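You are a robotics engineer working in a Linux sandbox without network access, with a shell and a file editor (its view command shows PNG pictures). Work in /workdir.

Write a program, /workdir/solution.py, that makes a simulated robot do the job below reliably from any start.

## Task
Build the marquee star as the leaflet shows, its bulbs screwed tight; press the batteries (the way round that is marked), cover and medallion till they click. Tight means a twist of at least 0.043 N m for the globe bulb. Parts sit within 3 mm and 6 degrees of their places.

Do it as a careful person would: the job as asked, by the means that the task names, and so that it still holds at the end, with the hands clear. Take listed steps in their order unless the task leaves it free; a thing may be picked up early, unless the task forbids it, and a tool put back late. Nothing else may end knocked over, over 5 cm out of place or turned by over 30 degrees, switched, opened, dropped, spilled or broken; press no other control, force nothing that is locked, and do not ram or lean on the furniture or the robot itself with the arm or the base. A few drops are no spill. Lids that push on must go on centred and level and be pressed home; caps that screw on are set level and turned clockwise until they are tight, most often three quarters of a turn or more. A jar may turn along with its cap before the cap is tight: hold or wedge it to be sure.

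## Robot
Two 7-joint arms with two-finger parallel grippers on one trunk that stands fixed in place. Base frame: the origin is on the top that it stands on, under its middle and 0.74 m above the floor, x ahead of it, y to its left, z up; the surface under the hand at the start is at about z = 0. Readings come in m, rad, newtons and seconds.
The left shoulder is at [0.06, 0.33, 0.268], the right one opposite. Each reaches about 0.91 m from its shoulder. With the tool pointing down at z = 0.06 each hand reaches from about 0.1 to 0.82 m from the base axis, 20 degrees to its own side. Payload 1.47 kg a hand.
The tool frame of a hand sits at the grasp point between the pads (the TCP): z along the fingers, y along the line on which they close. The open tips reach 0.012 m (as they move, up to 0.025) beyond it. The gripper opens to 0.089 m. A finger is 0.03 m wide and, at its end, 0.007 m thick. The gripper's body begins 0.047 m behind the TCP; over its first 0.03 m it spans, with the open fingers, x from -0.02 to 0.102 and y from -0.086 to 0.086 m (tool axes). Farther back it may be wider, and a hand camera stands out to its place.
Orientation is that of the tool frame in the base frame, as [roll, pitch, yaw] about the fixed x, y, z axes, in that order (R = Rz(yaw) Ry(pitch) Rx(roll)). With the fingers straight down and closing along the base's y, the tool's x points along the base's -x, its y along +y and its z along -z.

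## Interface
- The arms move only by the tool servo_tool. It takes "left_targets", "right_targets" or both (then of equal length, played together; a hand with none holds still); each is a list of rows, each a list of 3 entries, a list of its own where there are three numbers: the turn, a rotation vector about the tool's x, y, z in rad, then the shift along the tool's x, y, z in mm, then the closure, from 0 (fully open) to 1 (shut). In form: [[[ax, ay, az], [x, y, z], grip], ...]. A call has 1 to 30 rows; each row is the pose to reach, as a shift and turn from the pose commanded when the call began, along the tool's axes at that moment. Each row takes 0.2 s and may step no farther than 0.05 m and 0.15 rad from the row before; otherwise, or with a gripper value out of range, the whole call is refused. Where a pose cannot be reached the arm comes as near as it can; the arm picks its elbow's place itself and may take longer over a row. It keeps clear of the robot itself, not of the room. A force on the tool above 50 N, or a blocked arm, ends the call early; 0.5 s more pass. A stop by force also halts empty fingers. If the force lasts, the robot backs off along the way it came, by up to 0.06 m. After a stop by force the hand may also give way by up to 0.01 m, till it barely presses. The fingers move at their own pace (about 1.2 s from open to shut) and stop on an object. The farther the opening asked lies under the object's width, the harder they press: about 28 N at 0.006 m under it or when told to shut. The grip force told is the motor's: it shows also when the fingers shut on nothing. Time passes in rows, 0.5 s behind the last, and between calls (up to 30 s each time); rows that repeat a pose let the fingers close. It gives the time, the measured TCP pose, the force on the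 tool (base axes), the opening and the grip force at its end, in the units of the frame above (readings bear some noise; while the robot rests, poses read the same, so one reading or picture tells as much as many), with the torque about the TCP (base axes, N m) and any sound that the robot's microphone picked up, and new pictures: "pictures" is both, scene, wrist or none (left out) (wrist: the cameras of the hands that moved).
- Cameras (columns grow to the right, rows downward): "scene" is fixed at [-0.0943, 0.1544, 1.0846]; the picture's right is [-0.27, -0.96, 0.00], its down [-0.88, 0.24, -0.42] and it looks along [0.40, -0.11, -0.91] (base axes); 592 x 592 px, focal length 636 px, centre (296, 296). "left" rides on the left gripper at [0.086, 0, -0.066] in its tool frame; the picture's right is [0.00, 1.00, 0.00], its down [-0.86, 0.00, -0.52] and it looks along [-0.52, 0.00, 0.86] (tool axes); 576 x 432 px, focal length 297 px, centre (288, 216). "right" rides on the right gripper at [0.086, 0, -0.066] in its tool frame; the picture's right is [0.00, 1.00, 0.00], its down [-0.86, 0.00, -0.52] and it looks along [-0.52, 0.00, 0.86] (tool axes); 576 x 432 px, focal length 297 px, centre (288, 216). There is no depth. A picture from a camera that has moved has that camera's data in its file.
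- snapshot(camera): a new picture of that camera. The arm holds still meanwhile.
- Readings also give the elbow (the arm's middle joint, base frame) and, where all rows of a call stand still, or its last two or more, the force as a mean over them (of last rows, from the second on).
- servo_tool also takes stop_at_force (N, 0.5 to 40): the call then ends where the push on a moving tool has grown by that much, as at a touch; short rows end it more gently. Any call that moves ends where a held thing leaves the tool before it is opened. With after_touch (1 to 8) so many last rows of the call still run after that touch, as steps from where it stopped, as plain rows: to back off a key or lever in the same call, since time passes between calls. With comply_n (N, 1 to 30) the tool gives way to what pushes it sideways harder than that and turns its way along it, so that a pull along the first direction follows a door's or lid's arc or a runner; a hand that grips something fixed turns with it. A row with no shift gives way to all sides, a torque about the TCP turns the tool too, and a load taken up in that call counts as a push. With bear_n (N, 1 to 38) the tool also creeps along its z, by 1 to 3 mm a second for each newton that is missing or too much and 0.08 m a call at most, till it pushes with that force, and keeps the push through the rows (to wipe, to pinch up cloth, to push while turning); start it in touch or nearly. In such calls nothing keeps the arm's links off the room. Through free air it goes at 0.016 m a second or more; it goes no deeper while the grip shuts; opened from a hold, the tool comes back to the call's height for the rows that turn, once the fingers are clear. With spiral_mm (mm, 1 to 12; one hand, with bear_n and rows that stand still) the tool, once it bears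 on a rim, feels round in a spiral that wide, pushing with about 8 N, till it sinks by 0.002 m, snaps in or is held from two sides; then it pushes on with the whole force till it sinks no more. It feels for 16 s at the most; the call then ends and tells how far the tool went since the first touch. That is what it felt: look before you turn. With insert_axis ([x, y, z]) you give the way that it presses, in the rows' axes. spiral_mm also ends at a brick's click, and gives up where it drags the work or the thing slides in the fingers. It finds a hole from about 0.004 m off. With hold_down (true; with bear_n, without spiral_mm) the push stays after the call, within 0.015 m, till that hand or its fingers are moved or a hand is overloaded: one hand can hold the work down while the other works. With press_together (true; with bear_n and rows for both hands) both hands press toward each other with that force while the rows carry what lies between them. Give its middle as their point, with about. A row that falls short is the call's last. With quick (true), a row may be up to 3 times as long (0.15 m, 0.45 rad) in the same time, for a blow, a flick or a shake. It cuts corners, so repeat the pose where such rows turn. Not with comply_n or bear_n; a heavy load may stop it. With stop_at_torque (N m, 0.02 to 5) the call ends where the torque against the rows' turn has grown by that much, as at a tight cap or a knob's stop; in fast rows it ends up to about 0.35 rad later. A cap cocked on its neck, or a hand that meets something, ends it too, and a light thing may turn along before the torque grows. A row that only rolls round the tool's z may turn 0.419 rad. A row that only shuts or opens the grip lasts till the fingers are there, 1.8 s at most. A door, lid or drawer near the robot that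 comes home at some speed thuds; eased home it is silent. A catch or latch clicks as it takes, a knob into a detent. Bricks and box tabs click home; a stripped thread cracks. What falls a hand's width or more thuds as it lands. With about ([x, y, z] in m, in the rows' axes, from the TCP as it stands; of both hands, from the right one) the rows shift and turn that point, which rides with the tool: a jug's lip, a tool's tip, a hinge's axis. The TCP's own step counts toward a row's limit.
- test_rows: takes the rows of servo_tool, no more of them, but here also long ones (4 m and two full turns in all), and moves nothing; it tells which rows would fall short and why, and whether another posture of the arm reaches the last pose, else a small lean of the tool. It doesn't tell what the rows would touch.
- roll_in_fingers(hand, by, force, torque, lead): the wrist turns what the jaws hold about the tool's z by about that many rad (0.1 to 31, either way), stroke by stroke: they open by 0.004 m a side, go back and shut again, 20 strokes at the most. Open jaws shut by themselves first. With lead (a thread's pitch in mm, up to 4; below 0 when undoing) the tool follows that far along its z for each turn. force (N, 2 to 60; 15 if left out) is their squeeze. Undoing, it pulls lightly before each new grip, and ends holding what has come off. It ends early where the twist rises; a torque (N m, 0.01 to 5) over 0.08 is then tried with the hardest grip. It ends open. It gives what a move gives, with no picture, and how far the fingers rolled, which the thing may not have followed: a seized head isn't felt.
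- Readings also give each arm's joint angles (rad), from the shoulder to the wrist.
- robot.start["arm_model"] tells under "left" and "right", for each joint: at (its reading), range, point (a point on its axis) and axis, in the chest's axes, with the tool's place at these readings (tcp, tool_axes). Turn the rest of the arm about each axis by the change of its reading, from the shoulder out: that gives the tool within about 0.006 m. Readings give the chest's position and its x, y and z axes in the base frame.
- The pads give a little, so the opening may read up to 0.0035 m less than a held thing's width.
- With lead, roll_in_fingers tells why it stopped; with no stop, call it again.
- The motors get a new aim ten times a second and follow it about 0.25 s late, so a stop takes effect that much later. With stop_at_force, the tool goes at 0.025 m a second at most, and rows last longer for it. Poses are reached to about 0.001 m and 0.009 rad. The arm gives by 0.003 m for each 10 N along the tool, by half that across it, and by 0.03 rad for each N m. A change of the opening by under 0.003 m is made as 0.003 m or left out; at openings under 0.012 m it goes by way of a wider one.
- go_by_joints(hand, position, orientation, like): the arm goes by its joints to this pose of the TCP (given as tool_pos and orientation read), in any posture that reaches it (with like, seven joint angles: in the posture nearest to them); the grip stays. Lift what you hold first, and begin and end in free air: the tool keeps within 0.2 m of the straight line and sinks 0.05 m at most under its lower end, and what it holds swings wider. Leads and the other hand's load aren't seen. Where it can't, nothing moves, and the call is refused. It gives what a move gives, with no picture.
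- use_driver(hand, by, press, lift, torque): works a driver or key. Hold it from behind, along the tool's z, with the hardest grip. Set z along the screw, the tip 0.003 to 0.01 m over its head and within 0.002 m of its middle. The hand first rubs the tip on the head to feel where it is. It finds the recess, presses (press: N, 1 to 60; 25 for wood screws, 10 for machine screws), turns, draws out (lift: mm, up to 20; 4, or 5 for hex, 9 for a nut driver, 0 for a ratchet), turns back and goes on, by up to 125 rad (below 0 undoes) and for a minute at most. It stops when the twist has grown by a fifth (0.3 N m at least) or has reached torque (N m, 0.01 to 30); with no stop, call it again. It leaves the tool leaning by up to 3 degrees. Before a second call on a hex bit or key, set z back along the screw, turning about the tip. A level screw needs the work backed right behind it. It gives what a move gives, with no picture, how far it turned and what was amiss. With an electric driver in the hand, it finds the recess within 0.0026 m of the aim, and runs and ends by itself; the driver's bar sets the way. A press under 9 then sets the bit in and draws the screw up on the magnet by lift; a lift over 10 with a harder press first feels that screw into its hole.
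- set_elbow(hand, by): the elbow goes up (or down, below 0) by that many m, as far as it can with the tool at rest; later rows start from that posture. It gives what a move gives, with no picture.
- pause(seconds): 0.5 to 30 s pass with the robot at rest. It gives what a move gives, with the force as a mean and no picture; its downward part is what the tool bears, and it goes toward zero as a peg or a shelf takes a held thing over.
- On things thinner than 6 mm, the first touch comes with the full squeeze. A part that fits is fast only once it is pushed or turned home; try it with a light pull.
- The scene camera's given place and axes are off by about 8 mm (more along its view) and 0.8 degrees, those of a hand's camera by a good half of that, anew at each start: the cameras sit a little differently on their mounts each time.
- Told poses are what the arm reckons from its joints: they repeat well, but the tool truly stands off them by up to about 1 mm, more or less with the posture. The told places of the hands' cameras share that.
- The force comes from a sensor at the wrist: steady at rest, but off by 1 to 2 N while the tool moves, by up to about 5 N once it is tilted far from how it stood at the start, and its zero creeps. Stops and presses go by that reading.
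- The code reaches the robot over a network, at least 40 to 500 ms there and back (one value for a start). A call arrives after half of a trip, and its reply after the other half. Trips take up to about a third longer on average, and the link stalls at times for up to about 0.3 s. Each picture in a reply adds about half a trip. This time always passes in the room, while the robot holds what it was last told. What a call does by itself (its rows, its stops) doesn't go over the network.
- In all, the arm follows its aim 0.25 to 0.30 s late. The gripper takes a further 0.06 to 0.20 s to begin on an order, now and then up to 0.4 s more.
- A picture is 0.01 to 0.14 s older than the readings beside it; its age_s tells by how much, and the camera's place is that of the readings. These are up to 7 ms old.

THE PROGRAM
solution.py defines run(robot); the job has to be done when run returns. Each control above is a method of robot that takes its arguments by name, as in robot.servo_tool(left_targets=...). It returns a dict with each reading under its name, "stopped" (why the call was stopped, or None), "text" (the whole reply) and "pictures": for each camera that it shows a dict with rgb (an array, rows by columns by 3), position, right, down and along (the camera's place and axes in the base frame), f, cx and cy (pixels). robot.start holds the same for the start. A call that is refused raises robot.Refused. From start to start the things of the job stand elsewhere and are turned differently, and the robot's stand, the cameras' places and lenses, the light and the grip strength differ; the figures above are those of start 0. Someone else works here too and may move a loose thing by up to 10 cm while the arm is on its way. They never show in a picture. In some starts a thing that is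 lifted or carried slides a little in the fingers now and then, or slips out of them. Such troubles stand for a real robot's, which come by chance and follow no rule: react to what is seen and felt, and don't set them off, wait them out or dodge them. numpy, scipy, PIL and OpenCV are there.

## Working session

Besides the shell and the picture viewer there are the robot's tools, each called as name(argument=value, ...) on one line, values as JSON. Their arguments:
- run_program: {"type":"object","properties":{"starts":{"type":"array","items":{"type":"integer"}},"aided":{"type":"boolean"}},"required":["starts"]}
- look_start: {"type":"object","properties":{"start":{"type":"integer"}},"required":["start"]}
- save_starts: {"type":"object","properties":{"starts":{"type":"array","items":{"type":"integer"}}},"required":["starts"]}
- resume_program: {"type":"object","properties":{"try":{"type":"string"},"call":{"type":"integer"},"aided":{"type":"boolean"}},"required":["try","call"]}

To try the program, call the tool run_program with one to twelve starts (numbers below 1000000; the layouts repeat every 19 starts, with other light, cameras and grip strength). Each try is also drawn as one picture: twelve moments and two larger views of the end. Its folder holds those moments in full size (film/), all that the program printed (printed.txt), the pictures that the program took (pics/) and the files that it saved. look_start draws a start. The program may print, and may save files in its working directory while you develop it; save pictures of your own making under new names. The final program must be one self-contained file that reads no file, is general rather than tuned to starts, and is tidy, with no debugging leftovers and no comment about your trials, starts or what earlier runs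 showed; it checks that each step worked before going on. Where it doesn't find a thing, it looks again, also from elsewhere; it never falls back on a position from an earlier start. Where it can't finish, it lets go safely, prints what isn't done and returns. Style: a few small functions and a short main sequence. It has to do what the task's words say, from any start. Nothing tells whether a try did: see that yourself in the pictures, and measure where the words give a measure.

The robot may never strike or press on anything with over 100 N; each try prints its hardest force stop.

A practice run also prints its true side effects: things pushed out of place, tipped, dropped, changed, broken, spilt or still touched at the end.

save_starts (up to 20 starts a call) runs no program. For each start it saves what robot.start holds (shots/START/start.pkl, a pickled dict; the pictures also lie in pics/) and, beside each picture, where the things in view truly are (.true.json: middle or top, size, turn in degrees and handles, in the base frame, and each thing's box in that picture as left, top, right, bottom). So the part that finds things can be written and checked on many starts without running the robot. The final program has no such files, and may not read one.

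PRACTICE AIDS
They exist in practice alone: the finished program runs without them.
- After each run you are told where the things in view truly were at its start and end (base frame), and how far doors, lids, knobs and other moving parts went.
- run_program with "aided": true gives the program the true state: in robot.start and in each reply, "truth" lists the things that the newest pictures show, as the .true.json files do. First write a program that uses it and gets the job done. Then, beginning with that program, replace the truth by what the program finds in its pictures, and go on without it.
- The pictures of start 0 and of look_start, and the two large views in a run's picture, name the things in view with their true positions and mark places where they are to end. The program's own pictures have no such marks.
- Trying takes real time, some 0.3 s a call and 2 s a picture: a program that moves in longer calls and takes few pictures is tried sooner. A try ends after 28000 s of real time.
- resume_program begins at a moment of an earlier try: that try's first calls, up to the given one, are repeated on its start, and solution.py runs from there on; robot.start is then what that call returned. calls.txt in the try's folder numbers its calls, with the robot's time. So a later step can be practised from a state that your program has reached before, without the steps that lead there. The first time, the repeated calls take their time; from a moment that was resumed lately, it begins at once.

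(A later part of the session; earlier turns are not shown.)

```bash
cd /workdir && cat src/e_plan.py src/f_world.py
```

```text
# ---------------------------------------------------------------- keeping clear

def hand_clearance(poses, opening, obstacles, bounds):
    """The gap between the hand at each pose and the obstacles (spheres) and bounds (planes)."""
    boxes = hand_boxes(opening)
    gaps = (bounds[:, 3] - apply(poses, corners(boxes).reshape(-1, 3)) @ bounds[:, :3].T).min((1, 2), initial=0.03)
    middles, halves = boxes.mean(1), (boxes[:, 1] - boxes[:, 0]) / 2
    for index, back in enumerate(inv(poses)):
        local = apply(back, obstacles[:, :3])
        local[:, 1] = abs(local[:, 1])
        near = (abs(local - (0.03, 0, -0.06)).max(1) - obstacles[:, 3] < 0.12)
        outside = norm(np.maximum(abs(local[near, None] - middles) - halves, 0), axis=2)
        gaps[index] = min(gaps[index], (outside - obstacles[near, 3:]).min(initial=0.03))
    return gaps


def sphere_clearance(centres, radii, obstacles, bounds):
    """The gap between each set of spheres and the obstacles and bounds."""
    gaps = (bounds[:, 3] - centres @ bounds[:, :3].T - np.outer(radii, norm(bounds[:, :3], axis=1))).min((1, 2))
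    tall = obstacles[obstacles[:, 2] + obstacles[:, 3] > (centres[..., 2] - radii).min() - 0.03]
    for index, group in enumerate(centres):
        gaps[index] = min(gaps[index], (cdist(tall[:, :3], group) - tall[:, 3:] - radii).min(initial=0.03))
    return gaps


def crowding(gaps, least, ample):
    return np.where(gaps < least, np.inf, 2 * np.maximum(0, (ample - gaps) / (ample - least)) ** 2)


def postures(world, arm, poses):
    """The cost of the arm's best posture for each tool pose (infinite if there is none), and its joints."""
    chain, obstacles = arm.chain, world.obstacles(arm, parked=True)
    costs, best = np.full(len(poses), np.inf), np.zeros((len(poses), 7))
    for swivel in (0.0, 0.7, -0.7, 1.4, -1.4):
        todo = np.flatnonzero((costs > 0.4) & (norm(spot(poses @ shift(z=-0.247)) - chain.shoulder, axis=1) < 0.73))
        joints, reached = chain.solve(poses[todo], chain.seeds(poses[todo], swivel))
        todo, joints = todo[reached], joints[reached]
        if len(todo):
            gaps = sphere_clearance(chain.links(joints)[:, 2:], LINK_RADII[2:], obstacles, world.bounds)
            cost = chain.strain(joints) + crowding(gaps, 0.005, 0.025)
            better = cost < costs[todo]
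            costs[todo[better]], best[todo[better]] = cost[better], joints[better]
    return costs, best


def rate(world, arm, poses, opening, ignore=(), approach=None):
    """The cost of working at each tool pose, coming straight from the approach poses."""
    obstacles = np.vstack([world.obstacles(arm, ignore, parked=True), arm.pedestal])
    costs = np.where(slant(poses) < 0.8, 1.2 * slant(poses), np.inf)
    free = np.flatnonzero(np.isfinite(costs))
    costs[free] += crowding(hand_clearance(poses[free], opening, obstacles, world.bounds), 0.001, 0.008)
    free = np.flatnonzero(np.isfinite(costs))
    strain, joints = postures(world, arm, poses[free])
    costs[free] += strain
    if approach is not None:
        free, joints = free[np.isfinite(strain)], joints[np.isfinite(strain)]
        above, reached = arm.chain.solve(approach[free], joints)
        reached &= abs(above - joints).max(1, initial=0) < 1.0
        costs[free] += np.where(reached, arm.chain.strain(above) / 2, np.inf)
        for poses_on_way in (approach[free], (approach[free] + poses[free]) / 2):
            costs[free] += crowding(hand_clearance(poses_on_way, opening, obstacles, world.bounds), 0.001, 0.008)
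    return costs


def way_clearance(world, arm, joints):
    """The gap to the surroundings at each of a series of postures, with what the hand holds."""
    tools, obstacles = arm.chain.forward(joints)[0], world.obstacles(arm)
    gaps = sphere_clearance(arm.chain.links(joints)[:, 2:], LINK_RADII[2:], obstacles, world.bounds)
    obstacles, bounds = np.vstack([obstacles, arm.pedestal]), np.vstack([world.bounds, (0, 0, -1, -0.035)])
    gaps = np.minimum(gaps, hand_clearance(tools, arm.width, obstacles, bounds))
    if arm.load:
        solid = arm.load.kind.solid[::1 + len(arm.load.kind.solid) // 120]
        gaps = np.minimum(gaps, sphere_clearance(apply(tools @ arm.hold, solid[:, :3]), solid[:, 3], obstacles, bounds))
    return gaps


def routes(arm, goal):
    """Ways through joint space to the goal posture: the direct one, then ever higher and wider ones."""
    ends = np.array([arm.joints, goal])
    yield ends
    tools = arm.chain.forward(ends)[0]
    for outward in (0.0, 0.08, -0.08):
        for height in (0.04, 0.08, 0.14, 0.22, 0.32):
            away = outward * unit((spot(tools) - arm.chain.shoulder) * (1, 1, 0))
            rise = np.maximum(0, spot(tools)[:, 2].min() + height - spot(tools)[:, 2])
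            raised, _ = arm.chain.solve(frame(away + vectors(z=rise)) @ tools, ends)
            raised[:, 6] = ends[:, 6]
            yield np.array([ends[0], *raised, ends[1]])
            middle = np.array([raised[:, 0].mean(), -0.2, 0, 2.0, 0, 1.35, ends[:, 6].mean()])
            yield np.array([ends[0], raised[0], middle, raised[1], ends[1]])


def legs(arm, start, end):
    """Splits a joint move until the tool stays near the straight line in each piece."""
    path = spot(arm.chain.forward(np.linspace(start, end, 9))[0])
    line = np.linspace(path[0], path[-1], 9)
    if norm(path - line, axis=1).max() < 0.12 and path[:, 2].min() > line[:, 2].min() - 0.03:
        return [end] if abs(end - start).max() > 0.004 else []
    return legs(arm, start, (start + end) / 2) + legs(arm, (start + end) / 2, end)


def go_to_posture(world, arm, goal):
    best, best_gap = None, -np.inf
    enough = min(0.018, way_clearance(world, arm, np.array([arm.joints, goal])).min() - 0.002)
    for route in routes(arm, goal):
        way = np.vstack([np.linspace(a, b, int(abs(b - a).max() / 0.07) + 3) for a, b in zip(route, route[1:])])
        gap = way_clearance(world, arm, way).min()
        if gap > best_gap:
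            best, best_gap = route, gap
        if gap >= enough:
            break
    if best_gap < min(enough, 0.004):
        raise Setback(f"no clear way for the {arm.name} arm")
    for start, end in zip(best, best[1:]):
        for joints in legs(arm, start, end):
            arm.swing(joints)


def park(world, arm):
    if abs(arm.joints - PARKED)[:6].max() > 0.1:
        go_to_posture(world, arm, np.append(PARKED[:6], np.clip(arm.joints[6], -2.5, 2.5)))


def travel(world, arm, pose, working=None):
    """Takes the tool to the pose through free air, in the posture that suits the working pose."""
    costs, joints = postures(world, arm, (pose if working is None else working)[None])
    joints, reached = arm.chain.solve(pose[None], joints)
    if not (np.isfinite(costs[0]) and reached[0]):
        raise Setback(f"out of the {arm.name} arm's reach")
    park(world, world.other(arm))
    go_to_posture(world, arm, joints[0])


def viewpoint(camera, yaw, lean):
    """The tool pose that puts its camera there, looking down and leaning toward the yaw."""
    return frame(camera) @ turn(z=yaw) @ turn(y=-lean) @ DOWN @ inv(CAMERA)


def vantage(world, arm, target, height, yaw):
    """Takes the hand to where it looks at the target from that high, as near to the yaw and upright as it can."""
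    yaws, tilts = np.array([0, 0.5, -0.5, 1, -1, 2, -2, 3]), np.array([0, 0.3, -0.3, 0.6])
    poses = combine(frame(target), turn(z=yaw + yaws), turn(y=tilts), DOWN, shift(z=-height))
    costs = rate(world, arm, poses, FULL_OPENING + 0.02) + np.repeat(abs(yaws), len(tilts))
    travel(world, arm, poses[costs.argmin()])


# ---------------------------------------------------------------- finding things

NEEDED = ((FACE, 1), (HOLDER, 1), (REST, 1), (BATTERY, 2), (COVER, 1), (MEDALLION, 1), (BULB, 5))
SURVEY = ((0.54, 0.15, 1.6, 0.13), (0.47, 0.16, 1.7, 0.6), (0.42, 0.28, 2.3, 0.6), (0.18, 0.15, -1.3, 0.4))
SECOND_LOOK = ((0.3, 0.08, -0.9, 0.0), (0.43, 0.1, 0.0, 0.3), (0.34, 0.26, 1.4, 0.45))


class World:
    """The arms and what is known to lie around them."""

    def __init__(self, robot):
        self.robot, self.arms = robot, [Arm(robot, "left"), Arm(robot, "right")]
        self.things, self.table, self.shell = [], None, None
        self.bounds = np.array([[0, 0, -1, -0.29]])

    def other(self, arm):
        return self.arms[1 - self.arms.index(arm)]

    def all(self, kind):
        return [thing for thing in self.things if thing.kind is kind]

    def obstacles(self, arm, ignore=(), parked=False):
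        other = self.other(arm)
        return np.vstack([POST, other.body(PARKED if parked else other.joints),
                          *(thing.solid() for thing in self.things if thing not in (arm.load, *ignore))])

    def on_table(self, step, centre=(0.4, 0), radius=1.0, margin=0.0):
        points = grid(*(middle + np.arange(-radius, radius, step) for middle in centre[:2]), 0)
        return points[(points[:, :2] @ self.table[:, :2].T + self.table[:, 2]).max(1) < -margin]

    def places(self, kind, centre=(0.4, 0), radius=1.0):
        """Where a loose thing may have its origin: on the table, on flat things or in a seat."""
        points = self.on_table(kind.step, centre, radius, -0.02)
        if kind not in (LEAFLET, SHELL, HOLDER, REST, FACE):
            flat = [thing.solid() for thing in self.things if thing.kind in (HOLDER, REST)]
            flat += [Thing(FACE, self.shell.pose @ seat).solid() for seat in self.shell.seats(FACE)]
            for solid in flat:
                gaps, nearest = KDTree(solid[:, :2]).query(points[:, :2], distance_upper_bound=0.007)
                points[np.isfinite(gaps), 2] = solid[nearest[np.isfinite(gaps)], 2]
        points[:, 2] += kind.height
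        if kind is BULB:
            points = np.vstack([points, *(spot(holder.pose @ STANDS) for holder in self.all(HOLDER))])
        return np.vstack([points, spot(self.shell.pose @ SEATS[kind])]) if kind in SEATS else points

    def upright(self, globe):
        """Whether a bulb with its globe there stands in the holder or in a socket."""
        seats = np.vstack([self.shell.pose @ SEATS[BULB], *(holder.pose @ STANDS for holder in self.all(HOLDER))])
        return (abs(spot(seats) - globe) < (0.008, 0.008, 0.0055)).all(1).any()

    def taken(self, kind, but=None):
        """The origins of the known things of a kind, loose or mounted."""
        return np.array([(9, 9, 9), *(spot(thing.pose) for thing in self.all(kind) if thing is not but),
                         *(spot(self.shell.pose @ seat) for seat in self.shell.seats(kind))])

    def mask(self, view):
        view.hide_spheres(np.vstack([POST, *(arm.body(arm.joints)[:29] for arm in self.arms)]) - (0, 0, 0, 0.004))
        for leaflet in self.all(LEAFLET):
            view.hide(leaflet.solid()[:, :3])
        return view

    def look(self, arm):
        """A new picture. What the hand holds is measured in it and then masked."""
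        view = self.mask(View(self.robot.snapshot(camera=arm.name)["pictures"][arm.name], arm))
        if arm.load:
            measure_hold(arm, view)
            view.hide_spheres(arm.load.solid() + (0, 0, 0, 0.005))
        return view


def measure_hold(arm, view):
    """Finds how the load sits between the fingers now; it may have slid or swung since it was gripped."""
    kind, pose = arm.load.kind, arm.pose @ arm.hold
    if not arm.holds():
        raise Setback(f"the {kind.name} has left the fingers")
    spread = (0.002, 0.0004, 0.002, 0.06 if kind is BULB else 0.006, 0.06, 0.04)
    fits = [refine([view], kind, pose, spread, arm.pose)]
    if fits[0][1] < 0.7:
        slides = grid((-0.005, 0, 0.005), (-0.15, 0, 0.15), (0, 0.005, 0.01))
        fits += [refine([view], kind, nudged(pose, arm.pose, np.array([x, 0, z, 0, swing, 0])), spread, arm.pose)
                 for x, swing, z in slides]
    arm.load.pose, support = max(fits, key=lambda fit: fit[1])
    if support < 0.4:
        raise Setback(f"can't make out the {kind.name} in the fingers")
    arm.hold = inv(arm.pose) @ arm.load.pose


def level(pose):
    return shift(*spot(pose)[:2]) @ turn(z=heading(pose))


def oriented(views, thing, pose):
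    """Of the poses with that outline, the one whose marks show, or else the nearest to the thing's last one."""
    twins = pose @ thing.kind.twins
    scores = np.maximum(likeness(views, thing.marks, twins), 0.55) if thing.marks else 0
    return twins[np.argmax(scores - 0.01 * norm(rotvec(inv(thing.pose) @ twins), axis=1))]


def outline(world, views, thing, pose, doubt):
    """Fits the thing's edges near the pose; returns the pose and the share of the edges that agree."""
    kind = thing.kind
    if kind is BULB:
        pose, support = refine(views, GLOBE_ALONE, pose, (doubt, doubt, 0.001, 0, 0, 0), reaches=(10, 6, 3, 2))
        if world.upright(spot(pose)):
            return pointing(spot(pose), (0, 0, -1)), support
        pose = pointing(spot(pose), stem_direction(views, spot(pose)))
        pose, support = refine(views, kind, pose, (0.001, 0.001, 0.001, 0.15, 0.15, 0), pose, (4, 3, 2, 2))
        return pointing(spot(pose), pose[:3, 2]), support
    spread = (doubt, doubt, 0.0007, 0.003, 0.003, 0.1 * (kind is not MEDALLION))
    poses = (level(pose) if kind is SHELL else pose) @ turn(z=(0, np.pi / 2) if kind is COVER else (0,))
    return max((refine(views, kind, pose, spread, reaches=(12, 8, 5, 3, 2, 2)) for pose in poses), key=lambda fit: fit[1])


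def recognise(world, thing, view):
    """Finds the thing in the view, where it was or up to 0.14 m from there; returns whether it did."""
    pose, support = outline(world, [view], thing, thing.pose, 0.004)
    if support < 0.6:
        places = world.places(thing.kind, spot(thing.pose), 0.14)
        places = places[cdist(places, world.taken(thing.kind, thing)).min(1) > 0.02]
        fits = [outline(world, [view], thing, oriented([view], thing, guess), 0.004)
                for guess, score in search([view], thing.kind, places) if score > 0.5]
        pose, support = max([(pose, support), *fits], key=lambda fit: fit[1])
    if support >= 0.55:
        thing.pose = pose
    return support >= 0.55


def locate(world, arm, thing):
    """Looks at the thing from where the hand is, then from higher up and other sides; returns the view."""
    yaw = heading(arm.pose @ DOWN)
    for height, around_by in ((0.16, 0), (0.22, 2.1), (0.22, -2.1), (None, None)):
        view = world.look(arm)
        if recognise(world, thing, view):
            return view
        if height:
            vantage(world, arm, spot(thing.pose), height, yaw + around_by)
    raise Setback(f"the {thing.kind.name} is not where it was")


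def look_around(world, stations):
    views = []
    for arm, side in zip(world.arms, (1, -1)):
        for x, y, yaw, lean in stations:
            pose = viewpoint((x, side * y, 0.5), side * yaw, lean)
            if np.isfinite(postures(world, arm, pose[None])[0][0]):
                travel(world, arm, pose)
                views.append(world.look(arm))
    return views


def find_room(world, views):
    """Finds the table, the leaflet on it and the wall behind the leaflet."""
    x, y = np.arange(-0.3, 1.1, 0.01), np.arange(-1, 1, 0.01)
    cells = grid(x, y, 0)
    green = share(views, "table", cells).reshape(len(y), len(x)) > 0.6
    labels = ndimage.label(ndimage.binary_opening(green, iterations=2))[0].ravel()
    top = cells[labels == np.bincount(labels)[1:].argmax() + 1]
    world.table = ConvexHull(top[:, :2]).equations
    leaflet = search(views, LEAFLET, world.places(LEAFLET))[0][0]
    world.things = [Thing(LEAFLET, leaflet)]
    normals = (leaflet @ turn(z=np.linspace(-0.45, 0.45, 61)))[:, :3, 0]
    depths = top @ normals.T
    back = (depths > depths.max(0) - 0.02).sum(0).argmax()
    world.bounds = np.array([[0, 0, -2, -0.002], [*normals[back], depths[:, back].max() + 0.025]])
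    for view in views:
        world.mask(view)


def find_shell(world, views):
    found = search(views, SHELL, world.places(SHELL))
    if not found or found[0][1] < 0.6:
        raise Setback("can't find the shell")
    world.shell = world.shell or Thing(SHELL, found[0][0])
    world.shell.pose = oriented(views, world.shell, found[0][0])
    world.things = [*world.all(LEAFLET), world.shell]


def find_parts(world, views):
    """Finds what is still loose; returns whether all of it was found."""
    world.things, complete = [*world.all(LEAFLET), world.shell], True
    for kind, count in NEEDED:
        count -= len(world.shell.seats(kind))
        places = world.places(kind)
        found = search(views, kind, places[cdist(places, world.taken(kind)).min(1) > 0.02], count) if count else []
        things = [Thing(kind, pose) for pose, score in found[:count] if score > 0.72]
        for thing in things:
            thing.pose = oriented(views, thing, thing.pose)
            if kind in (BULB, COVER):
                thing.pose = outline(world, views, thing, thing.pose, 0.003)[0]
        world.things += things
        complete &= len(things) == count
    return complete


def calibrate(world, arm):
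    """Finds how the arm's camera really sits, from views of the shell's rim with the wrist turned."""
    shell, views = world.shell, []
    first = np.arctan2(*(spot(shell.pose) - arm.chain.shoulder)[1::-1])
    for yaw, height in zip(first + np.array([0.7, 2.3, 3.9, 5.5]), (0.17, 0.11, 0.17, 0.11)):
        vantage(world, arm, spot(shell.pose @ shift(z=0.042)), height, yaw)
        views.append(world.look(arm))
    guess = level(settle(views, SHELL.probes, shell.pose, (0.008, 0.008, 0, 0, 0, 0.05))[0])

    def placed(change):
        return guess @ frame((*change[6:8], 0), (0, 0, change[8]))

    change, support = fit_edges(
        views, SHELL, lambda change: [inv(view.told @ frame(change[:3], change[3:6])) @ placed(change) for view in views],
        (*[0.005] * 3, *[0.012] * 3, 0.006, 0.006, 0.05), (20, 14, 10, 7, 5, 3, 2, 2))
    if support < 0.7:
        raise Setback("the views of the shell don't agree")
    arm.mount, arm.doubt = frame(change[:3], change[3:6]), 0.001
    shell.pose = oriented(views, shell, placed(change))


def survey(world, stations):
    """Finds everything anew with the hands' cameras; the first time, also calibrates them."""
    views = look_around(world, stations)
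    if world.table is None:
        find_room(world, views)
    find_shell(world, views)
    for arm in reversed(world.arms):
        if arm.doubt > 0.001:
            calibrate(world, arm)
    if not find_parts(world, views) and stations == SURVEY:
        find_parts(world, views + look_around(world, SECOND_LOOK))
```

```bash
cd /workdir && cat src/g_handling.py src/h_job.py; cat dev/hooks.py dev/build.py
```

```text
# ---------------------------------------------------------------- picking and placing

HOVER = 0.07


def grips(thing):
    """Tool poses that grip the thing, all with a level closing line."""
    kind, stem = thing.kind, thing.pose[:3, 2]
    if kind is BULB:
        yaws, tilts = around(12), (0,)
        if slant(thing.pose) > 0.4:
            yaws = np.arctan2(-stem[1], -stem[0]) + np.array([0, .26, -.26, .52, -.52, .9, -.9, 2.4, -2.4, np.pi])
            tilts = (-0.25, 0, 0.25, 0.52, 0.62, 0.72)
        return combine(frame(spot(thing.pose)), turn(z=yaws), turn(y=tilts), DOWN, shift(z=0.01 - fingertip(kind.width)))
    tilts = np.array([0, .25, -.25, .5, -.5, .7, -.7])
    lean = (shift(z=(0.015 - 0.013 * abs(tilts)) * abs(np.sin(tilts))) @ turn(y=tilts) @ DOWN
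            @ shift(x=0.013 * tilts, z=-fingertip(kind.width)))
    yaws = heading(thing.pose) + around(2 if kind in (BATTERY, COVER) else 12)
    return combine(frame(spot(thing.pose) + (0, 0, kind.tips)), turn(z=yaws), lean)


def seat_costs(world, arm, thing, tools):
    return rate(world, arm, tools, thing.kind.width + 0.008, [thing], shift(z=HOVER) @ tools)


def choose(world, thing, seats):
    """The arm and the number of the grip that best take the thing to one of the seats; None if none does."""
    poses, options = grips(thing), []
    for arm in world.arms:
        costs = rate(world, arm, poses, thing.kind.width + 0.014, [thing], poses @ shift(z=-HOVER))
        options += [(costs[index], arm, index) for index in np.flatnonzero(np.isfinite(costs))]
    found = []
    for cost, arm, index in sorted(options, key=lambda option: option[0]):
        if len(found) == 8 or any(total < cost + 0.2 for total, _ in found):
            break
        cost += seat_costs(world, arm, thing, seats @ inv(thing.pose) @ poses[index]).min()
        if np.isfinite(cost):
            found.append((cost, (arm, index)))
    return min(found, key=lambda entry: entry[0])[1] if found else None


def close_on(arm, thing, grip):
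    """Goes straight in to the grip and shuts the fingers on the thing."""
    arm.reach(grip @ shift(z=-0.045))
    arm.reach(grip, pace=0.005, stop_at_force=4)
    arm.set_opening(0)
    if abs(arm.width - thing.kind.width) > 0.003:
        raise Setback(f"missed the {thing.kind.name}")


def grasp(world, thing, seats):
    """Grips the thing so that it can go on to one of the seats; returns the arm, or None if there is no such grip."""
    for _ in range(5):
        choice, known = choose(world, thing, seats), thing.pose
        if choice is None:
            return None
        arm, index = choice
        arm.set_opening(thing.kind.width + 0.014)
        travel(world, arm, grips(thing)[index] @ shift(z=-HOVER), grips(thing)[index])
        above = arm.aim
        locate(world, arm, thing)
        if apart(known, thing.pose) < 0.008 and apart(above, arm.aim) < 0.008:
            close_on(arm, thing, grips(thing)[index])
            hold = inv(arm.pose) @ thing.pose
            arm.load, arm.hold = thing, shift(y=-hold[1, 3]) @ hold
            return arm
    raise Setback(f"the {thing.kind.name} does not keep its place")


def lift(arm):
    """Lifts the load clear: straight out of a hole, else back the way that the hand came."""
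    start = arm.aim
    arm.reach(shift(z=0.02) @ start, pace=0.005, stop_at_force=8)
    arm.reach(shift(z=0.02) @ start @ shift(z=-HOVER + 0.01))


def line_up(world, arm, base, seats):
    """Brings the load just over the best of the seats, which are given in the base's frame; returns that seat."""
    seat = None
    for _ in range(8):
        if seat is not None:
            tool = base.pose @ seat @ inv(arm.hold)
            if apart(shift(z=0.02) @ tool, arm.aim, 0.06) < 0.0015:
                return seat
            if apart(shift(z=spot(arm.aim)[2] - spot(tool)[2]) @ tool, arm.aim, 0.06) < 0.012:
                arm.reach(shift(z=max(0.02, spot(arm.aim)[2] - spot(tool)[2])) @ tool)
                arm.reach(shift(z=0.02) @ tool, pace=0.005, stop_at_force=4)
                locate(world, arm, base)
                continue
            arm.reach(shift(z=max(0, spot(tool)[2] + HOVER - spot(arm.aim)[2])) @ arm.aim)
        tools = base.pose @ seats @ inv(arm.hold)
        best = seat_costs(world, arm, arm.load, tools).argmin()
        travel(world, arm, shift(z=HOVER) @ tools[best], tools[best])
        locate(world, arm, base)
        seat = seats[best]
    raise Setback(f"can't line the {arm.load.kind.name} up")


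def lower(arm, pose):
    """Lowers the load onto the pose until it touches; returns how high over it that was."""
    tool = pose @ inv(arm.hold)
    arm.reach(shift(z=0.015) @ tool, pace=0.005, stop_at_force=3)
    arm.move(shift(z=-0.006) @ tool, pace=0.0015, stop_at_force=3)
    if not arm.holds():
        raise Setback(f"the {arm.load.kind.name} has left the fingers")
    arm.load.pose = arm.pose @ arm.hold
    return spot(arm.load.pose)[2] - spot(pose)[2]


def set_in(world, arm, base, seats, slack):
    """Sets the load into one of the seats; a touch more than the slack over it means that it has missed."""
    for _ in range(4):
        seat = line_up(world, arm, base, seats)
        if lower(arm, base.pose @ seat) < slack:
            return seat
        arm.reach(shift(z=0.025) @ arm.aim)
    raise Setback(f"the {arm.load.kind.name} does not go into its place")


def release(arm):
    width, arm.load = arm.load.kind.width, None
    arm.set_opening(width + 0.008)
    arm.reach(shift(z=0.06) @ arm.aim)


def free_spots(world, thing):
    """Resting poses for the thing on clear parts of the table, near its middle."""
    points = world.on_table(0.03, (0.33, 0), 0.6, 0.07)
    others = np.vstack([POST[POST[:, 2] < 0.15], *(arm.pedestal for arm in world.arms),
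                        *(other.solid() for other in world.things if other is not thing)])
    room = (cdist(points[:, :2], others[:, :2]) - others[:, 3]).min(1) - norm(thing.kind.solid[:, :3], axis=1).max()
    best = np.argsort(0.06 * norm(points - (0.33, 0, 0), axis=1) - np.minimum(room, 0.04))[:6]
    rests = turn(y=(1.97, 1.6)) if thing.kind is BULB else np.eye(4)
    return combine(frame(points[best] + (0, 0, thing.kind.height)), turn(z=around(8)), rests)


def set_aside(world, arm):
    spots = free_spots(world, arm.load)
    pose = spots[seat_costs(world, arm, arm.load, spots @ inv(arm.hold)).argmin()]
    travel(world, arm, shift(z=HOVER) @ pose @ inv(arm.hold), pose @ inv(arm.hold))
    world.look(arm)
    lower(arm, pose)
    release(arm)


def fetch(world, things, seats):
    """Picks up one of the things for one of the seats; where no arm can do both, by way of a better spot."""
    for _ in range(3):
        for thing in things:
            arm = grasp(world, thing, seats)
            if arm:
                lift(arm)
                return arm
        arm = next(filter(None, (grasp(world, thing, free_spots(world, thing)) for thing in things)), None)
        if arm is None:
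            break
        lift(arm)
        set_aside(world, arm)
    raise Setback("found nothing that the hands can take to its place")


# ---------------------------------------------------------------- the job

def open_seats(shell, kind, turns):
    """The shell's empty seats for a kind of part, each at as many turns as the part may have there."""
    filled = np.array([(9, 9, 9), *map(spot, shell.seats(kind))])
    return combine(SEATS[kind][cdist(spot(SEATS[kind]), filled).min(1) > 0.02], turn(z=around(turns)))


def put_in(world, kind, turns, slack):
    """Lays a loose part into the shell and lets go of it; returns the arm, the part and its seat."""
    seats = open_seats(world.shell, kind, turns)
    arm = fetch(world, world.all(kind), world.shell.pose @ seats)
    part, seat = arm.load, set_in(world, arm, world.shell, seats, slack)
    release(arm)
    return arm, part, seat


def mount(world, part, seat):
    world.things.remove(part)
    world.shell.mount(part.kind, seat)


def press_home(world, arm, part, seat, top):
    """Presses with shut fingers on the part's top, ever harder, until it clicks."""
    tool = frame(spot(world.shell.pose @ seat) + (0, 0, top + fingertip(0))) @ turn(z=heading(arm.aim @ DOWN)) @ DOWN
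    arm.set_opening(0)
    arm.reach(shift(z=0.012) @ tool)
    arm.move(shift(z=-0.008) @ tool, pace=0.0015, stop_at_force=3)
    for force in (10, 18, 28):
        if "snap" not in arm.reply["text"]:
            arm.play(np.tile(arm.aim, (10, 1, 1)), bear_n=force)
    clicked = "snap" in arm.reply["text"]
    if clicked:
        mount(world, part, seat)
    arm.reach(shift(z=HOVER) @ arm.aim)
    if not clicked:
        raise Setback(f"the {part.kind.name} did not click")


def fit_battery(world):
    press_home(world, *put_in(world, BATTERY, 1, 0.009), top=0.007)


def fit_cover(world):
    press_home(world, *put_in(world, COVER, 2, 0.003), top=0.016)


def fit_face(world):
    mount(world, *put_in(world, FACE, 5, 0.003)[1:])


def fit_medallion(world):
    press_home(world, *put_in(world, MEDALLION, 20, 0.012), top=0.025)


def stand_bulb(world):
    """Stands a lying bulb in the holder, where it can be taken from straight above."""
    holder, stands = world.all(HOLDER)[0], combine(STANDS, turn(z=around(12)))
    arm = fetch(world, world.all(BULB), holder.pose @ stands)
    set_in(world, arm, holder, stands, 0.004)
    release(arm)


def free_roll(world, arm, sense):
    """How far the tool can roll on in that sense, up to 2.8 rad."""
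    rolls = np.arange(1, 29) * 0.1
    gaps = hand_clearance(arm.aim @ turn(z=sense * rolls), BULB.width + 0.012,
                          np.vstack([world.obstacles(arm, world.all(BULB)), arm.pedestal]), world.bounds)
    blocked = (gaps < 0.002) | (abs(arm.joints[6] + arm.chain.roll_sense * sense * rolls) > 2.9)
    return rolls[blocked].min(initial=2.9) - 0.1


def turn_back(world, arm, socket):
    """Takes a new grip on the bulb, as far round as there is room."""
    arm.set_opening(BULB.width + 0.012)
    arm.reach(shift(*spot(socket)[:2], spot(arm.aim)[2]) @ turn(z=heading(arm.aim @ DOWN)) @ DOWN)
    arm.play(arm.aim @ turn(z=-free_roll(world, arm, -1) * np.arange(1, 9) / 8))
    arm.set_opening(0)
    if abs(arm.width - BULB.width) > 0.003:
        raise Setback("the bulb is not in its socket")


def screw_tight(world, arm, socket):
    """Turns the bulb clockwise, slowly toward the end, until it has sunk in and the twist rises."""
    top, turned = spot(arm.pose)[2], 0.0
    for _ in range(30):
        if free_roll(world, arm, 1) < 0.7:
            turn_back(world, arm, socket)
        angles = np.arange(0.14, min(free_roll(world, arm, 1), 16.5 - turned) + 0.01, 0.14)
        if turned > 16:
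            angles = np.arange(1, 29) * 0.025
        start = arm.pose
        stopped = arm.play(socket @ turn(z=angles) @ inv(socket) @ arm.aim, bear_n=3, stop_at_torque=0.08)
        turned += heading(inv(start) @ arm.pose)
        if stopped and top - spot(arm.pose)[2] > 0.005:
            return
    raise Setback("the bulb does not get tight")


def fit_bulb(world):
    if not any(world.upright(spot(bulb.pose)) for bulb in world.all(BULB)):
        stand_bulb(world)
    seats = open_seats(world.shell, BULB, 12)
    arm = fetch(world, [bulb for bulb in world.all(BULB) if world.upright(spot(bulb.pose))], world.shell.pose @ seats)
    seat = set_in(world, arm, world.shell, shift(z=0.003) @ seats, 0.003)
    bulb, arm.load = arm.load, None
    screw_tight(world, arm, frame(spot(world.shell.pose @ seat)) @ DOWN)
    mount(world, bulb, shift(z=-0.0075) @ seat)
    arm.set_opening(BULB.width + 0.012)
    arm.reach(shift(z=HOVER) @ arm.aim)


def clear_hands(world):
    """Puts down what a hand still holds, and raises the hands."""
    for arm in world.arms:
        if not arm.holds():
            arm.load = None
            arm.set_opening(min(FULL_OPENING, max(arm.opening, arm.width + 0.008)))
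        arm.move(shift(z=np.clip(0.17 - spot(arm.pose)[2], 0, 0.12)) @ arm.aim, pace=0.005, stop_at_force=10)
        if arm.load:
            set_aside(world, arm)


STEPS = {BATTERY: fit_battery, COVER: fit_cover, FACE: fit_face, BULB: fit_bulb, MEDALLION: fit_medallion}


def still_to_do(world):
    return [kind for kind in SEATS for _ in SEATS[kind][len(world.shell.seats(kind)) if world.shell else 0:]]


def run(robot):
    world, stations = World(robot), SURVEY
    for arm in world.arms:
        arm.move(shift(z=max(0, 0.36 - spot(arm.pose)[2])) @ arm.pose)
    for _ in range(8):
        try:
            clear_hands(world)
            survey(world, stations)
            for kind in still_to_do(world):
                STEPS[kind](world)
            break
        except (Setback, robot.Refused) as trouble:
            print("Setback:", trouble)
            stations = SURVEY + SECOND_LOOK
    clear_hands(world)
    print("Not done:", ", ".join(kind.name for kind in still_to_do(world))) if still_to_do(world) else print("Done.")
# dev only: logging
import os as _os, traceback as _tb
_src=open('/workdir/dev/lib.py').read()
exec(open('/workdir/dev/rec.py').read()); exec(_src[_src.index('np.set_print'):]); exec(open('/workdir/dev/replay.py').read())
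_log=open('dev.txt','w'); _S={'truth':[],'n':0,'t':0,'pic':0}
def say(*a): print('%3d %4.0f'%(_S['n'],_S['t']),*a,file=_log,flush=True)
_print=print
class Rec2(Recorder):
    def __getattr__(s,name):
        f=Recorder.__getattr__(s,name)
        def call(**kw):
            try: r=f(**kw)
            except s.Refused as e: say('REFUSED',name,str(e)[:300]); raise
            _S['n']=s.n; _S['t']=r.get('time',_S['t'])
            if name=='snapshot': _S['truth']=r.get('truth',[]); _S['pic']=s.n
            else:
                h=kw.get('hand') or ('left' if 'left_targets' in kw else 'right'); heard=[l for l in r['text'].split('\n') if l.startswith('heard')]
                if r['stopped'] or heard or 'bear_n' in kw:
                    say('   ',h[0],{k:v for k,v in kw.items() if k.startswith(('stop','bear'))} or name,'z %.1f w %.1f'%(r[h+'_tool_pos'][2]*1000,r[h+'_gripper_width']*1000),'F',*r[h+'_wrist_force'],'Tz',r[h+'_wrist_torque'][2],'q7 %.2f'%r[h+'_joint angles'][6],(r['stopped'] or '').replace('stopped in ','')[:75],*heard)
            return r
        return call
def _wrap(name,after=None,before=None):
    f=globals()[name]
    def g(*a,**k):
        b=before(*a,**k) if before else None
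        try: r=f(*a,**k)
        except Setback as e:
            if not getattr(e,'told',0): e.told=1; say('SETBACK in',name,':',e)
            raise
        if after: after(r,b,*a,**k)
        return r
    globals()[name]=g
_fe=fit_edges
def fit_edges(*a,**k):
    r=_fe(*a,**k); _S['sup']=r[1]; return r
def _pic(tag,view,kind,pose): cv2.imwrite('v%03d_%s.jpg'%(_S['pic'],tag),overlay(view,[(kind,pose)],2))
def _sup(view,kind,pose): return _fe([view],kind,lambda c:[inv(view.camera)@pose],[1],(2,))[1]
def _rec(r,b,w,th,v):
    _pic(th.kind.name,v,th.kind,th.pose); say('  see',th.kind.name,r,'sup %.2f'%_sup(v,th.kind,th.pose),show(th.pose),'moved %.1f'%(1000*apart(b,th.pose)),'err',fmt(err(_S['truth'],th.kind,th.pose)))
_wrap('recognise',_rec,lambda w,th,v:th.pose)
def _mh(r,b,arm,v):
    k=arm.load.kind; _pic('held',v,k,arm.load.pose); d=nudge_of(b,arm.hold)
    say('  hold',k.name,'sup %.2f'%_sup(v,k,arm.load.pose),'change',d,'err',fmt(err(_S['truth'],k,arm.load.pose)))
def nudge_of(a,b): return np.r_[(spot(b)-spot(a))*1000,np.degrees(rotvec(b@inv(a)))]
_wrap('measure_hold',_mh,lambda arm,v:arm.hold)
_wrap('choose',lambda r,b,w,th,s:say('choose',th.kind.name,show(th.pose)[:3],r and (r[0].name,int(r[1]),'tilt %.0f'%np.degrees(slant(grips(th)[r[1]]))),'%.1fs'%(_tm.process_time()-b)),lambda *a:_tm.process_time())
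_wrap('lower',lambda r,b,arm,pose:say('  lower: over seat %.1f'%(r*1000)))
_wrap('close_on',lambda r,b,arm,th,g:say('  gripped w %.1f'%(arm.width*1000)))
_wrap('calibrate',lambda r,b,w,arm:say('calibrated',arm.name,'%.2f'%_S['sup'],show(w.shell.pose)))
_wrap('find_parts',lambda r,b,w,v:say('parts',r,'; '.join(t.kind.name+' '+' '.join('%.0f'%x for x in spot(t.pose)*1000) for t in w.things)))
_wrap('mount',lambda r,b,w,p,s:say('MOUNTED',p.kind.name))
for _n in ('survey','clear_hands','set_aside','stand_bulb',*(f.__name__ for f in STEPS.values())):
    _wrap(_n,None,lambda *a,_n=_n:say('==',_n))
STEPS={k:globals()[f.__name__] for k,f in STEPS.items()}
_run=run
def run(robot):
    r=Rec2(robot)
    try: _run(r)
    except Exception: say(_tb.format_exc()); raise
    say('END real %.0f cpu %.0f'%(_tm.time()-r.t0,_tm.process_time()))
import glob,sys
s=''.join(open(f).read() for f in sorted(glob.glob('/workdir/src/*.py'))).rstrip()+'\n'
if len(sys.argv)>1:
    for f in sys.argv[1:]: s+='\n\n'+open(f).read()
open('/workdir/solution.py','w').write(s)
```

```bash
cd /workdir; cat tmp/t4.py tmp/t8.py; cat dev/lib.py dev/replay.py dev/rec.py
```

```text
exec(open('/workdir/dev/lib.py').read()); exec(open('/workdir/dev/replay.py').read())
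travel=vantage=lambda *a,**k:None
_fe=fit_edges; last=[0]
def fit_edges(*a,**k):
    r=_fe(*a,**k); last[0]=r[1]; return r
def prep(run):
    r=Replay(run); w=World(r); r.world=w
    views=[w.look(a) for a in w.arms for _ in range(3)]
    find_room(w,views); find_shell(w,views); s=run[-7:]+' wall %.0f'%(w.bounds[1,3]*1000)+' leaf '+fmt(err(r.truth,LEAFLET,w.things[0].pose))
    for a in reversed(w.arms):
        try: calibrate(w,a); s+=' cal %.2f '%last[0]+fmt(err(r.truth,SHELL,w.shell.pose))
        except Setback as e: s+=' CALFAIL %.2f'%last[0]
    return r,w,views,s
if __name__=='__main__':
  for run in sys.argv[1:]:
    r,w,views,s=prep(run); t=time.time()
    ok=find_parts(w,views); print(s,ok,'%.0fs'%(time.time()-t))
    print('    ',' '.join(th.kind.name[-7:][:4]+' '+fmt(err(r.truth,th.kind,th.pose)) for th in w.things[2:]))
exec(open('/workdir/tmp/t4.py').read().split("if __name__")[0])
for run in sys.argv[1:]:
    r,w,views,s=prep(run); views+=[w.look(a) for a in w.arms for _ in range(3) if r.k<len(r.shots) and r.shots[r.k][1]==a.name]
    ok=find_parts(w,views); print(s,ok)
    print('    ',' '.join(th.kind.name[-7:][:4]+' '+fmt(err(r.truth,th.kind,th.pose)) for th in w.things[2:]))
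    o=[]
    for th in w.things:
        t=time.time(); k=th.kind
        if k not in SEATS: continue
        seats=w.shell.pose@open_seats(w.shell,k,{BATTERY:1,COVER:2,FACE:5,BULB:12,MEDALLION:20}[k])
        if k is BULB and slant(th.pose)>.4: seats=w.all(HOLDER)[0].pose@combine(STANDS,turn(z=around(12)))
        c=choose(w,th,seats); tag=''
        if c is None: c=choose(w,th,free_spots(w,th)); tag='ASIDE'
        o.append('%s %s%s %.0fs'%(k.name[:4],tag,c and c[0].name[0]+'%.0f'%np.degrees(slant(grips(th)[c[1]])),time.time()-t))
    print('    ',', '.join(o))
import glob,pickle,json,sys,time
for _f in sorted(glob.glob('/workdir/src/*.py')): exec(compile(open(_f).read(),_f,'exec'))
exec(open('/workdir/dev/rec.py').read())
np.set_printoptions(precision=1,suppress=True,linewidth=170)
class FakeArm:
    def __init__(s,pose,width,mount=np.eye(4),doubt=0.001): s.pose=pose;s.width=width;s.mount=mount;s.doubt=doubt
def old(f,fix=None):
    d=pickle.load(open(f,'rb'));T=np.eye(4);T[:3,:3]=d['R'];T[:3,3]=d['p']
    v=View(d['pic'],FakeArm(T,d['w'],np.eye(4) if fix is None else frame(fix[:3],fix[3:6]),0.008 if fix is None else 0.001));v.rgb=d['pic']['rgb'];return v
PAL={'table':(0,90,0),'white':(255,255,255),'cream':(255,255,0),'wood':(160,100,60),'gold':(255,140,0),'dark':(255,0,255),'blue':(0,0,255),'red':(255,0,0)}
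def classes(v):
    o=sum(v.colours[k][...,None]*np.array(c) for k,c in PAL.items())/np.maximum(1,sum(v.colours[k] for k in PAL))[...,None]
    return (o*(0.35+0.65*v.open[...,None])).astype(np.uint8)[...,::-1]
def overlay(v,items,sc=1,crop=None):
    im=cv2.resize((np.clip(v.image/2.6,0,1)**0.8*255).astype(np.uint8)[...,::-1],None,fx=sc,fy=sc,interpolation=cv2.INTER_CUBIC)
    for kind,pose in items:
        rel=inv(v.camera)@pose
        if kind.edges:
            P,E_,N=v.edges(kind,rel,2);px=v.pixels(apply(rel,P));good=abs(np.nan_to_num(((px-E_)*N).sum(1),nan=9))<1
        else: px=v.pixels(apply(rel,kind.solid[::3,:3]));good=np.ones(len(px),bool)
        for p,g in zip(px,good): cv2.circle(im,tuple(((p.clip(-999,999)+.5)*sc-.5).round().astype(int)),1,(255,255,0) if g else (255,0,255),-1)
    if crop:
        c=((v.pixels(spot(inv(v.camera)@items[0][1]))+.5)*sc).astype(int).clip(0,(576*sc,432*sc));h=crop//2
        im=cv2.copyMakeBorder(im,h,h,h,h,0)[c[1]:c[1]+crop,c[0]:c[0]+crop]
    return im
def sheet_out(ims,cols,sc=1):
    ims=list(ims)+[ims[0]*0]*(-len(ims)%cols)
    M=np.vstack([np.hstack(ims[k:k+cols]) for k in range(0,len(ims),cols)])
    cv2.imwrite('/workdir/tmp/m.png',cv2.resize(M,None,fx=sc,fy=sc,interpolation=3) if sc!=1 else M)
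def show(T): return np.r_[spot(T)*1000,np.degrees(Rotation.from_matrix(T[:3,:3]).as_euler('xyz'))]
NAMES={'shell':'star shell','face':'star face','holder':'bulb holder','battery rest':'battery rest','battery':'battery','cover':'battery cover','medallion':'medallion','bulb':'globe bulb','leaflet':'leaflet'}
MID={'shell':(0.0129,0,0.021),'bulb':(0,0,0.01),'holder':(0,0,.0095),'cover':(0,0,.008),'medallion':(0,0,.0125),'leaflet':(.092,0,.133),'battery rest':(0,0,.004),'face':(0,0,.0095)}
def err(truth,kind,pose):
    """(xy error mm, z error mm, yaw error deg) against the nearest true thing"""
    c=[t for t in truth if t['name']==NAMES[kind.name]]
    if not c: return (np.nan,)*3
    poses=pose@FIFTHS@shift(x=0.012) if kind is FACE else pose[None]
    P=spot(poses@frame(MID.get(kind.name,(0,0,0))))
    D=cdist(P[:,:2],np.array([t['centre'][:2] for t in c])); i,j=np.unravel_index(D.argmin(),D.shape); t=c[j]
    h=np.degrees(heading(pose))
    wrap=lambda a,m:(a+m/2)%m-m/2
    if kind is BULB: y=wrap(np.degrees(np.arctan2(pose[1,2],pose[0,2]))-t['yaw']-180,360) if t['tilt']>10 else 0; return 1000*D[i,j],1000*(P[i,2]-t['centre'][2]),y,np.degrees(slant(pose))-t['tilt']
    y={'shell':wrap(h-t['yaw']-90,360),'face':wrap(h-t['yaw']-90,72),'holder':wrap(h-t['yaw'],360),'cover':wrap(h-t['yaw'],180),'medallion':0,'leaflet':wrap(h-t['yaw']-90,360),'battery rest':wrap(h-t['yaw'],180)}.get(kind.name,wrap(h-t['yaw'],360))
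    return 1000*D[i,j],1000*(P[i,2]-t['centre'][2]),y
def fmt(e): return '/'.join('%.0f'%x for x in e)
class Replay:
    class Refused(Exception): pass
    def __init__(s,run):
        L=read_log(run+'/log.pkl'); s.start=L[0][2]; s.shots=[]; T={}; state=s.start
        for name,kw,rep in L:
            if isinstance(rep,str): continue
            for t in rep.get('truth',[]): T[(t['name'],tuple(t['centre']))]=t
            if 'left_tool_pos' in rep: state=rep
            if name=='snapshot': s.shots.append((state,kw['camera'],rep))
        s.truth=list(T.values()); s.k=0
    def snapshot(s,camera):
        state,cam,rep=s.shots[s.k]; s.k+=1; assert cam==camera,(cam,camera)
        for a in s.world.arms: a.read(state)
        return rep
import pickle as _pk, time as _tm
class Recorder:
    """dev only: logs every call and reply"""
    def __init__(s,robot):
        s._r=robot; s.start=robot.start; s.Refused=robot.Refused; s.n=0; s.f=open('log.pkl','wb'); s.t0=_tm.time(); s.wait=0
        _pk.dump(('start',{},robot.start),s.f)
    def __getattr__(s,name):
        fn=getattr(s._r,name)
        def call(**kw):
            t=_tm.time()
            try: r=fn(**kw)
            except s.Refused as e:
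                _pk.dump((name,kw,str(e)),s.f); s.f.flush(); print('  REFUSED',name,str(e)[:200]); raise
            s.wait+=_tm.time()-t; s.n+=1
            _pk.dump((name,kw,r),s.f); s.f.flush()
            return r
        return call
def read_log(path):
    out=[]
    with open(path,'rb') as f:
        while True:
            try: out.append(_pk.load(f))
            except EOFError: return out
```

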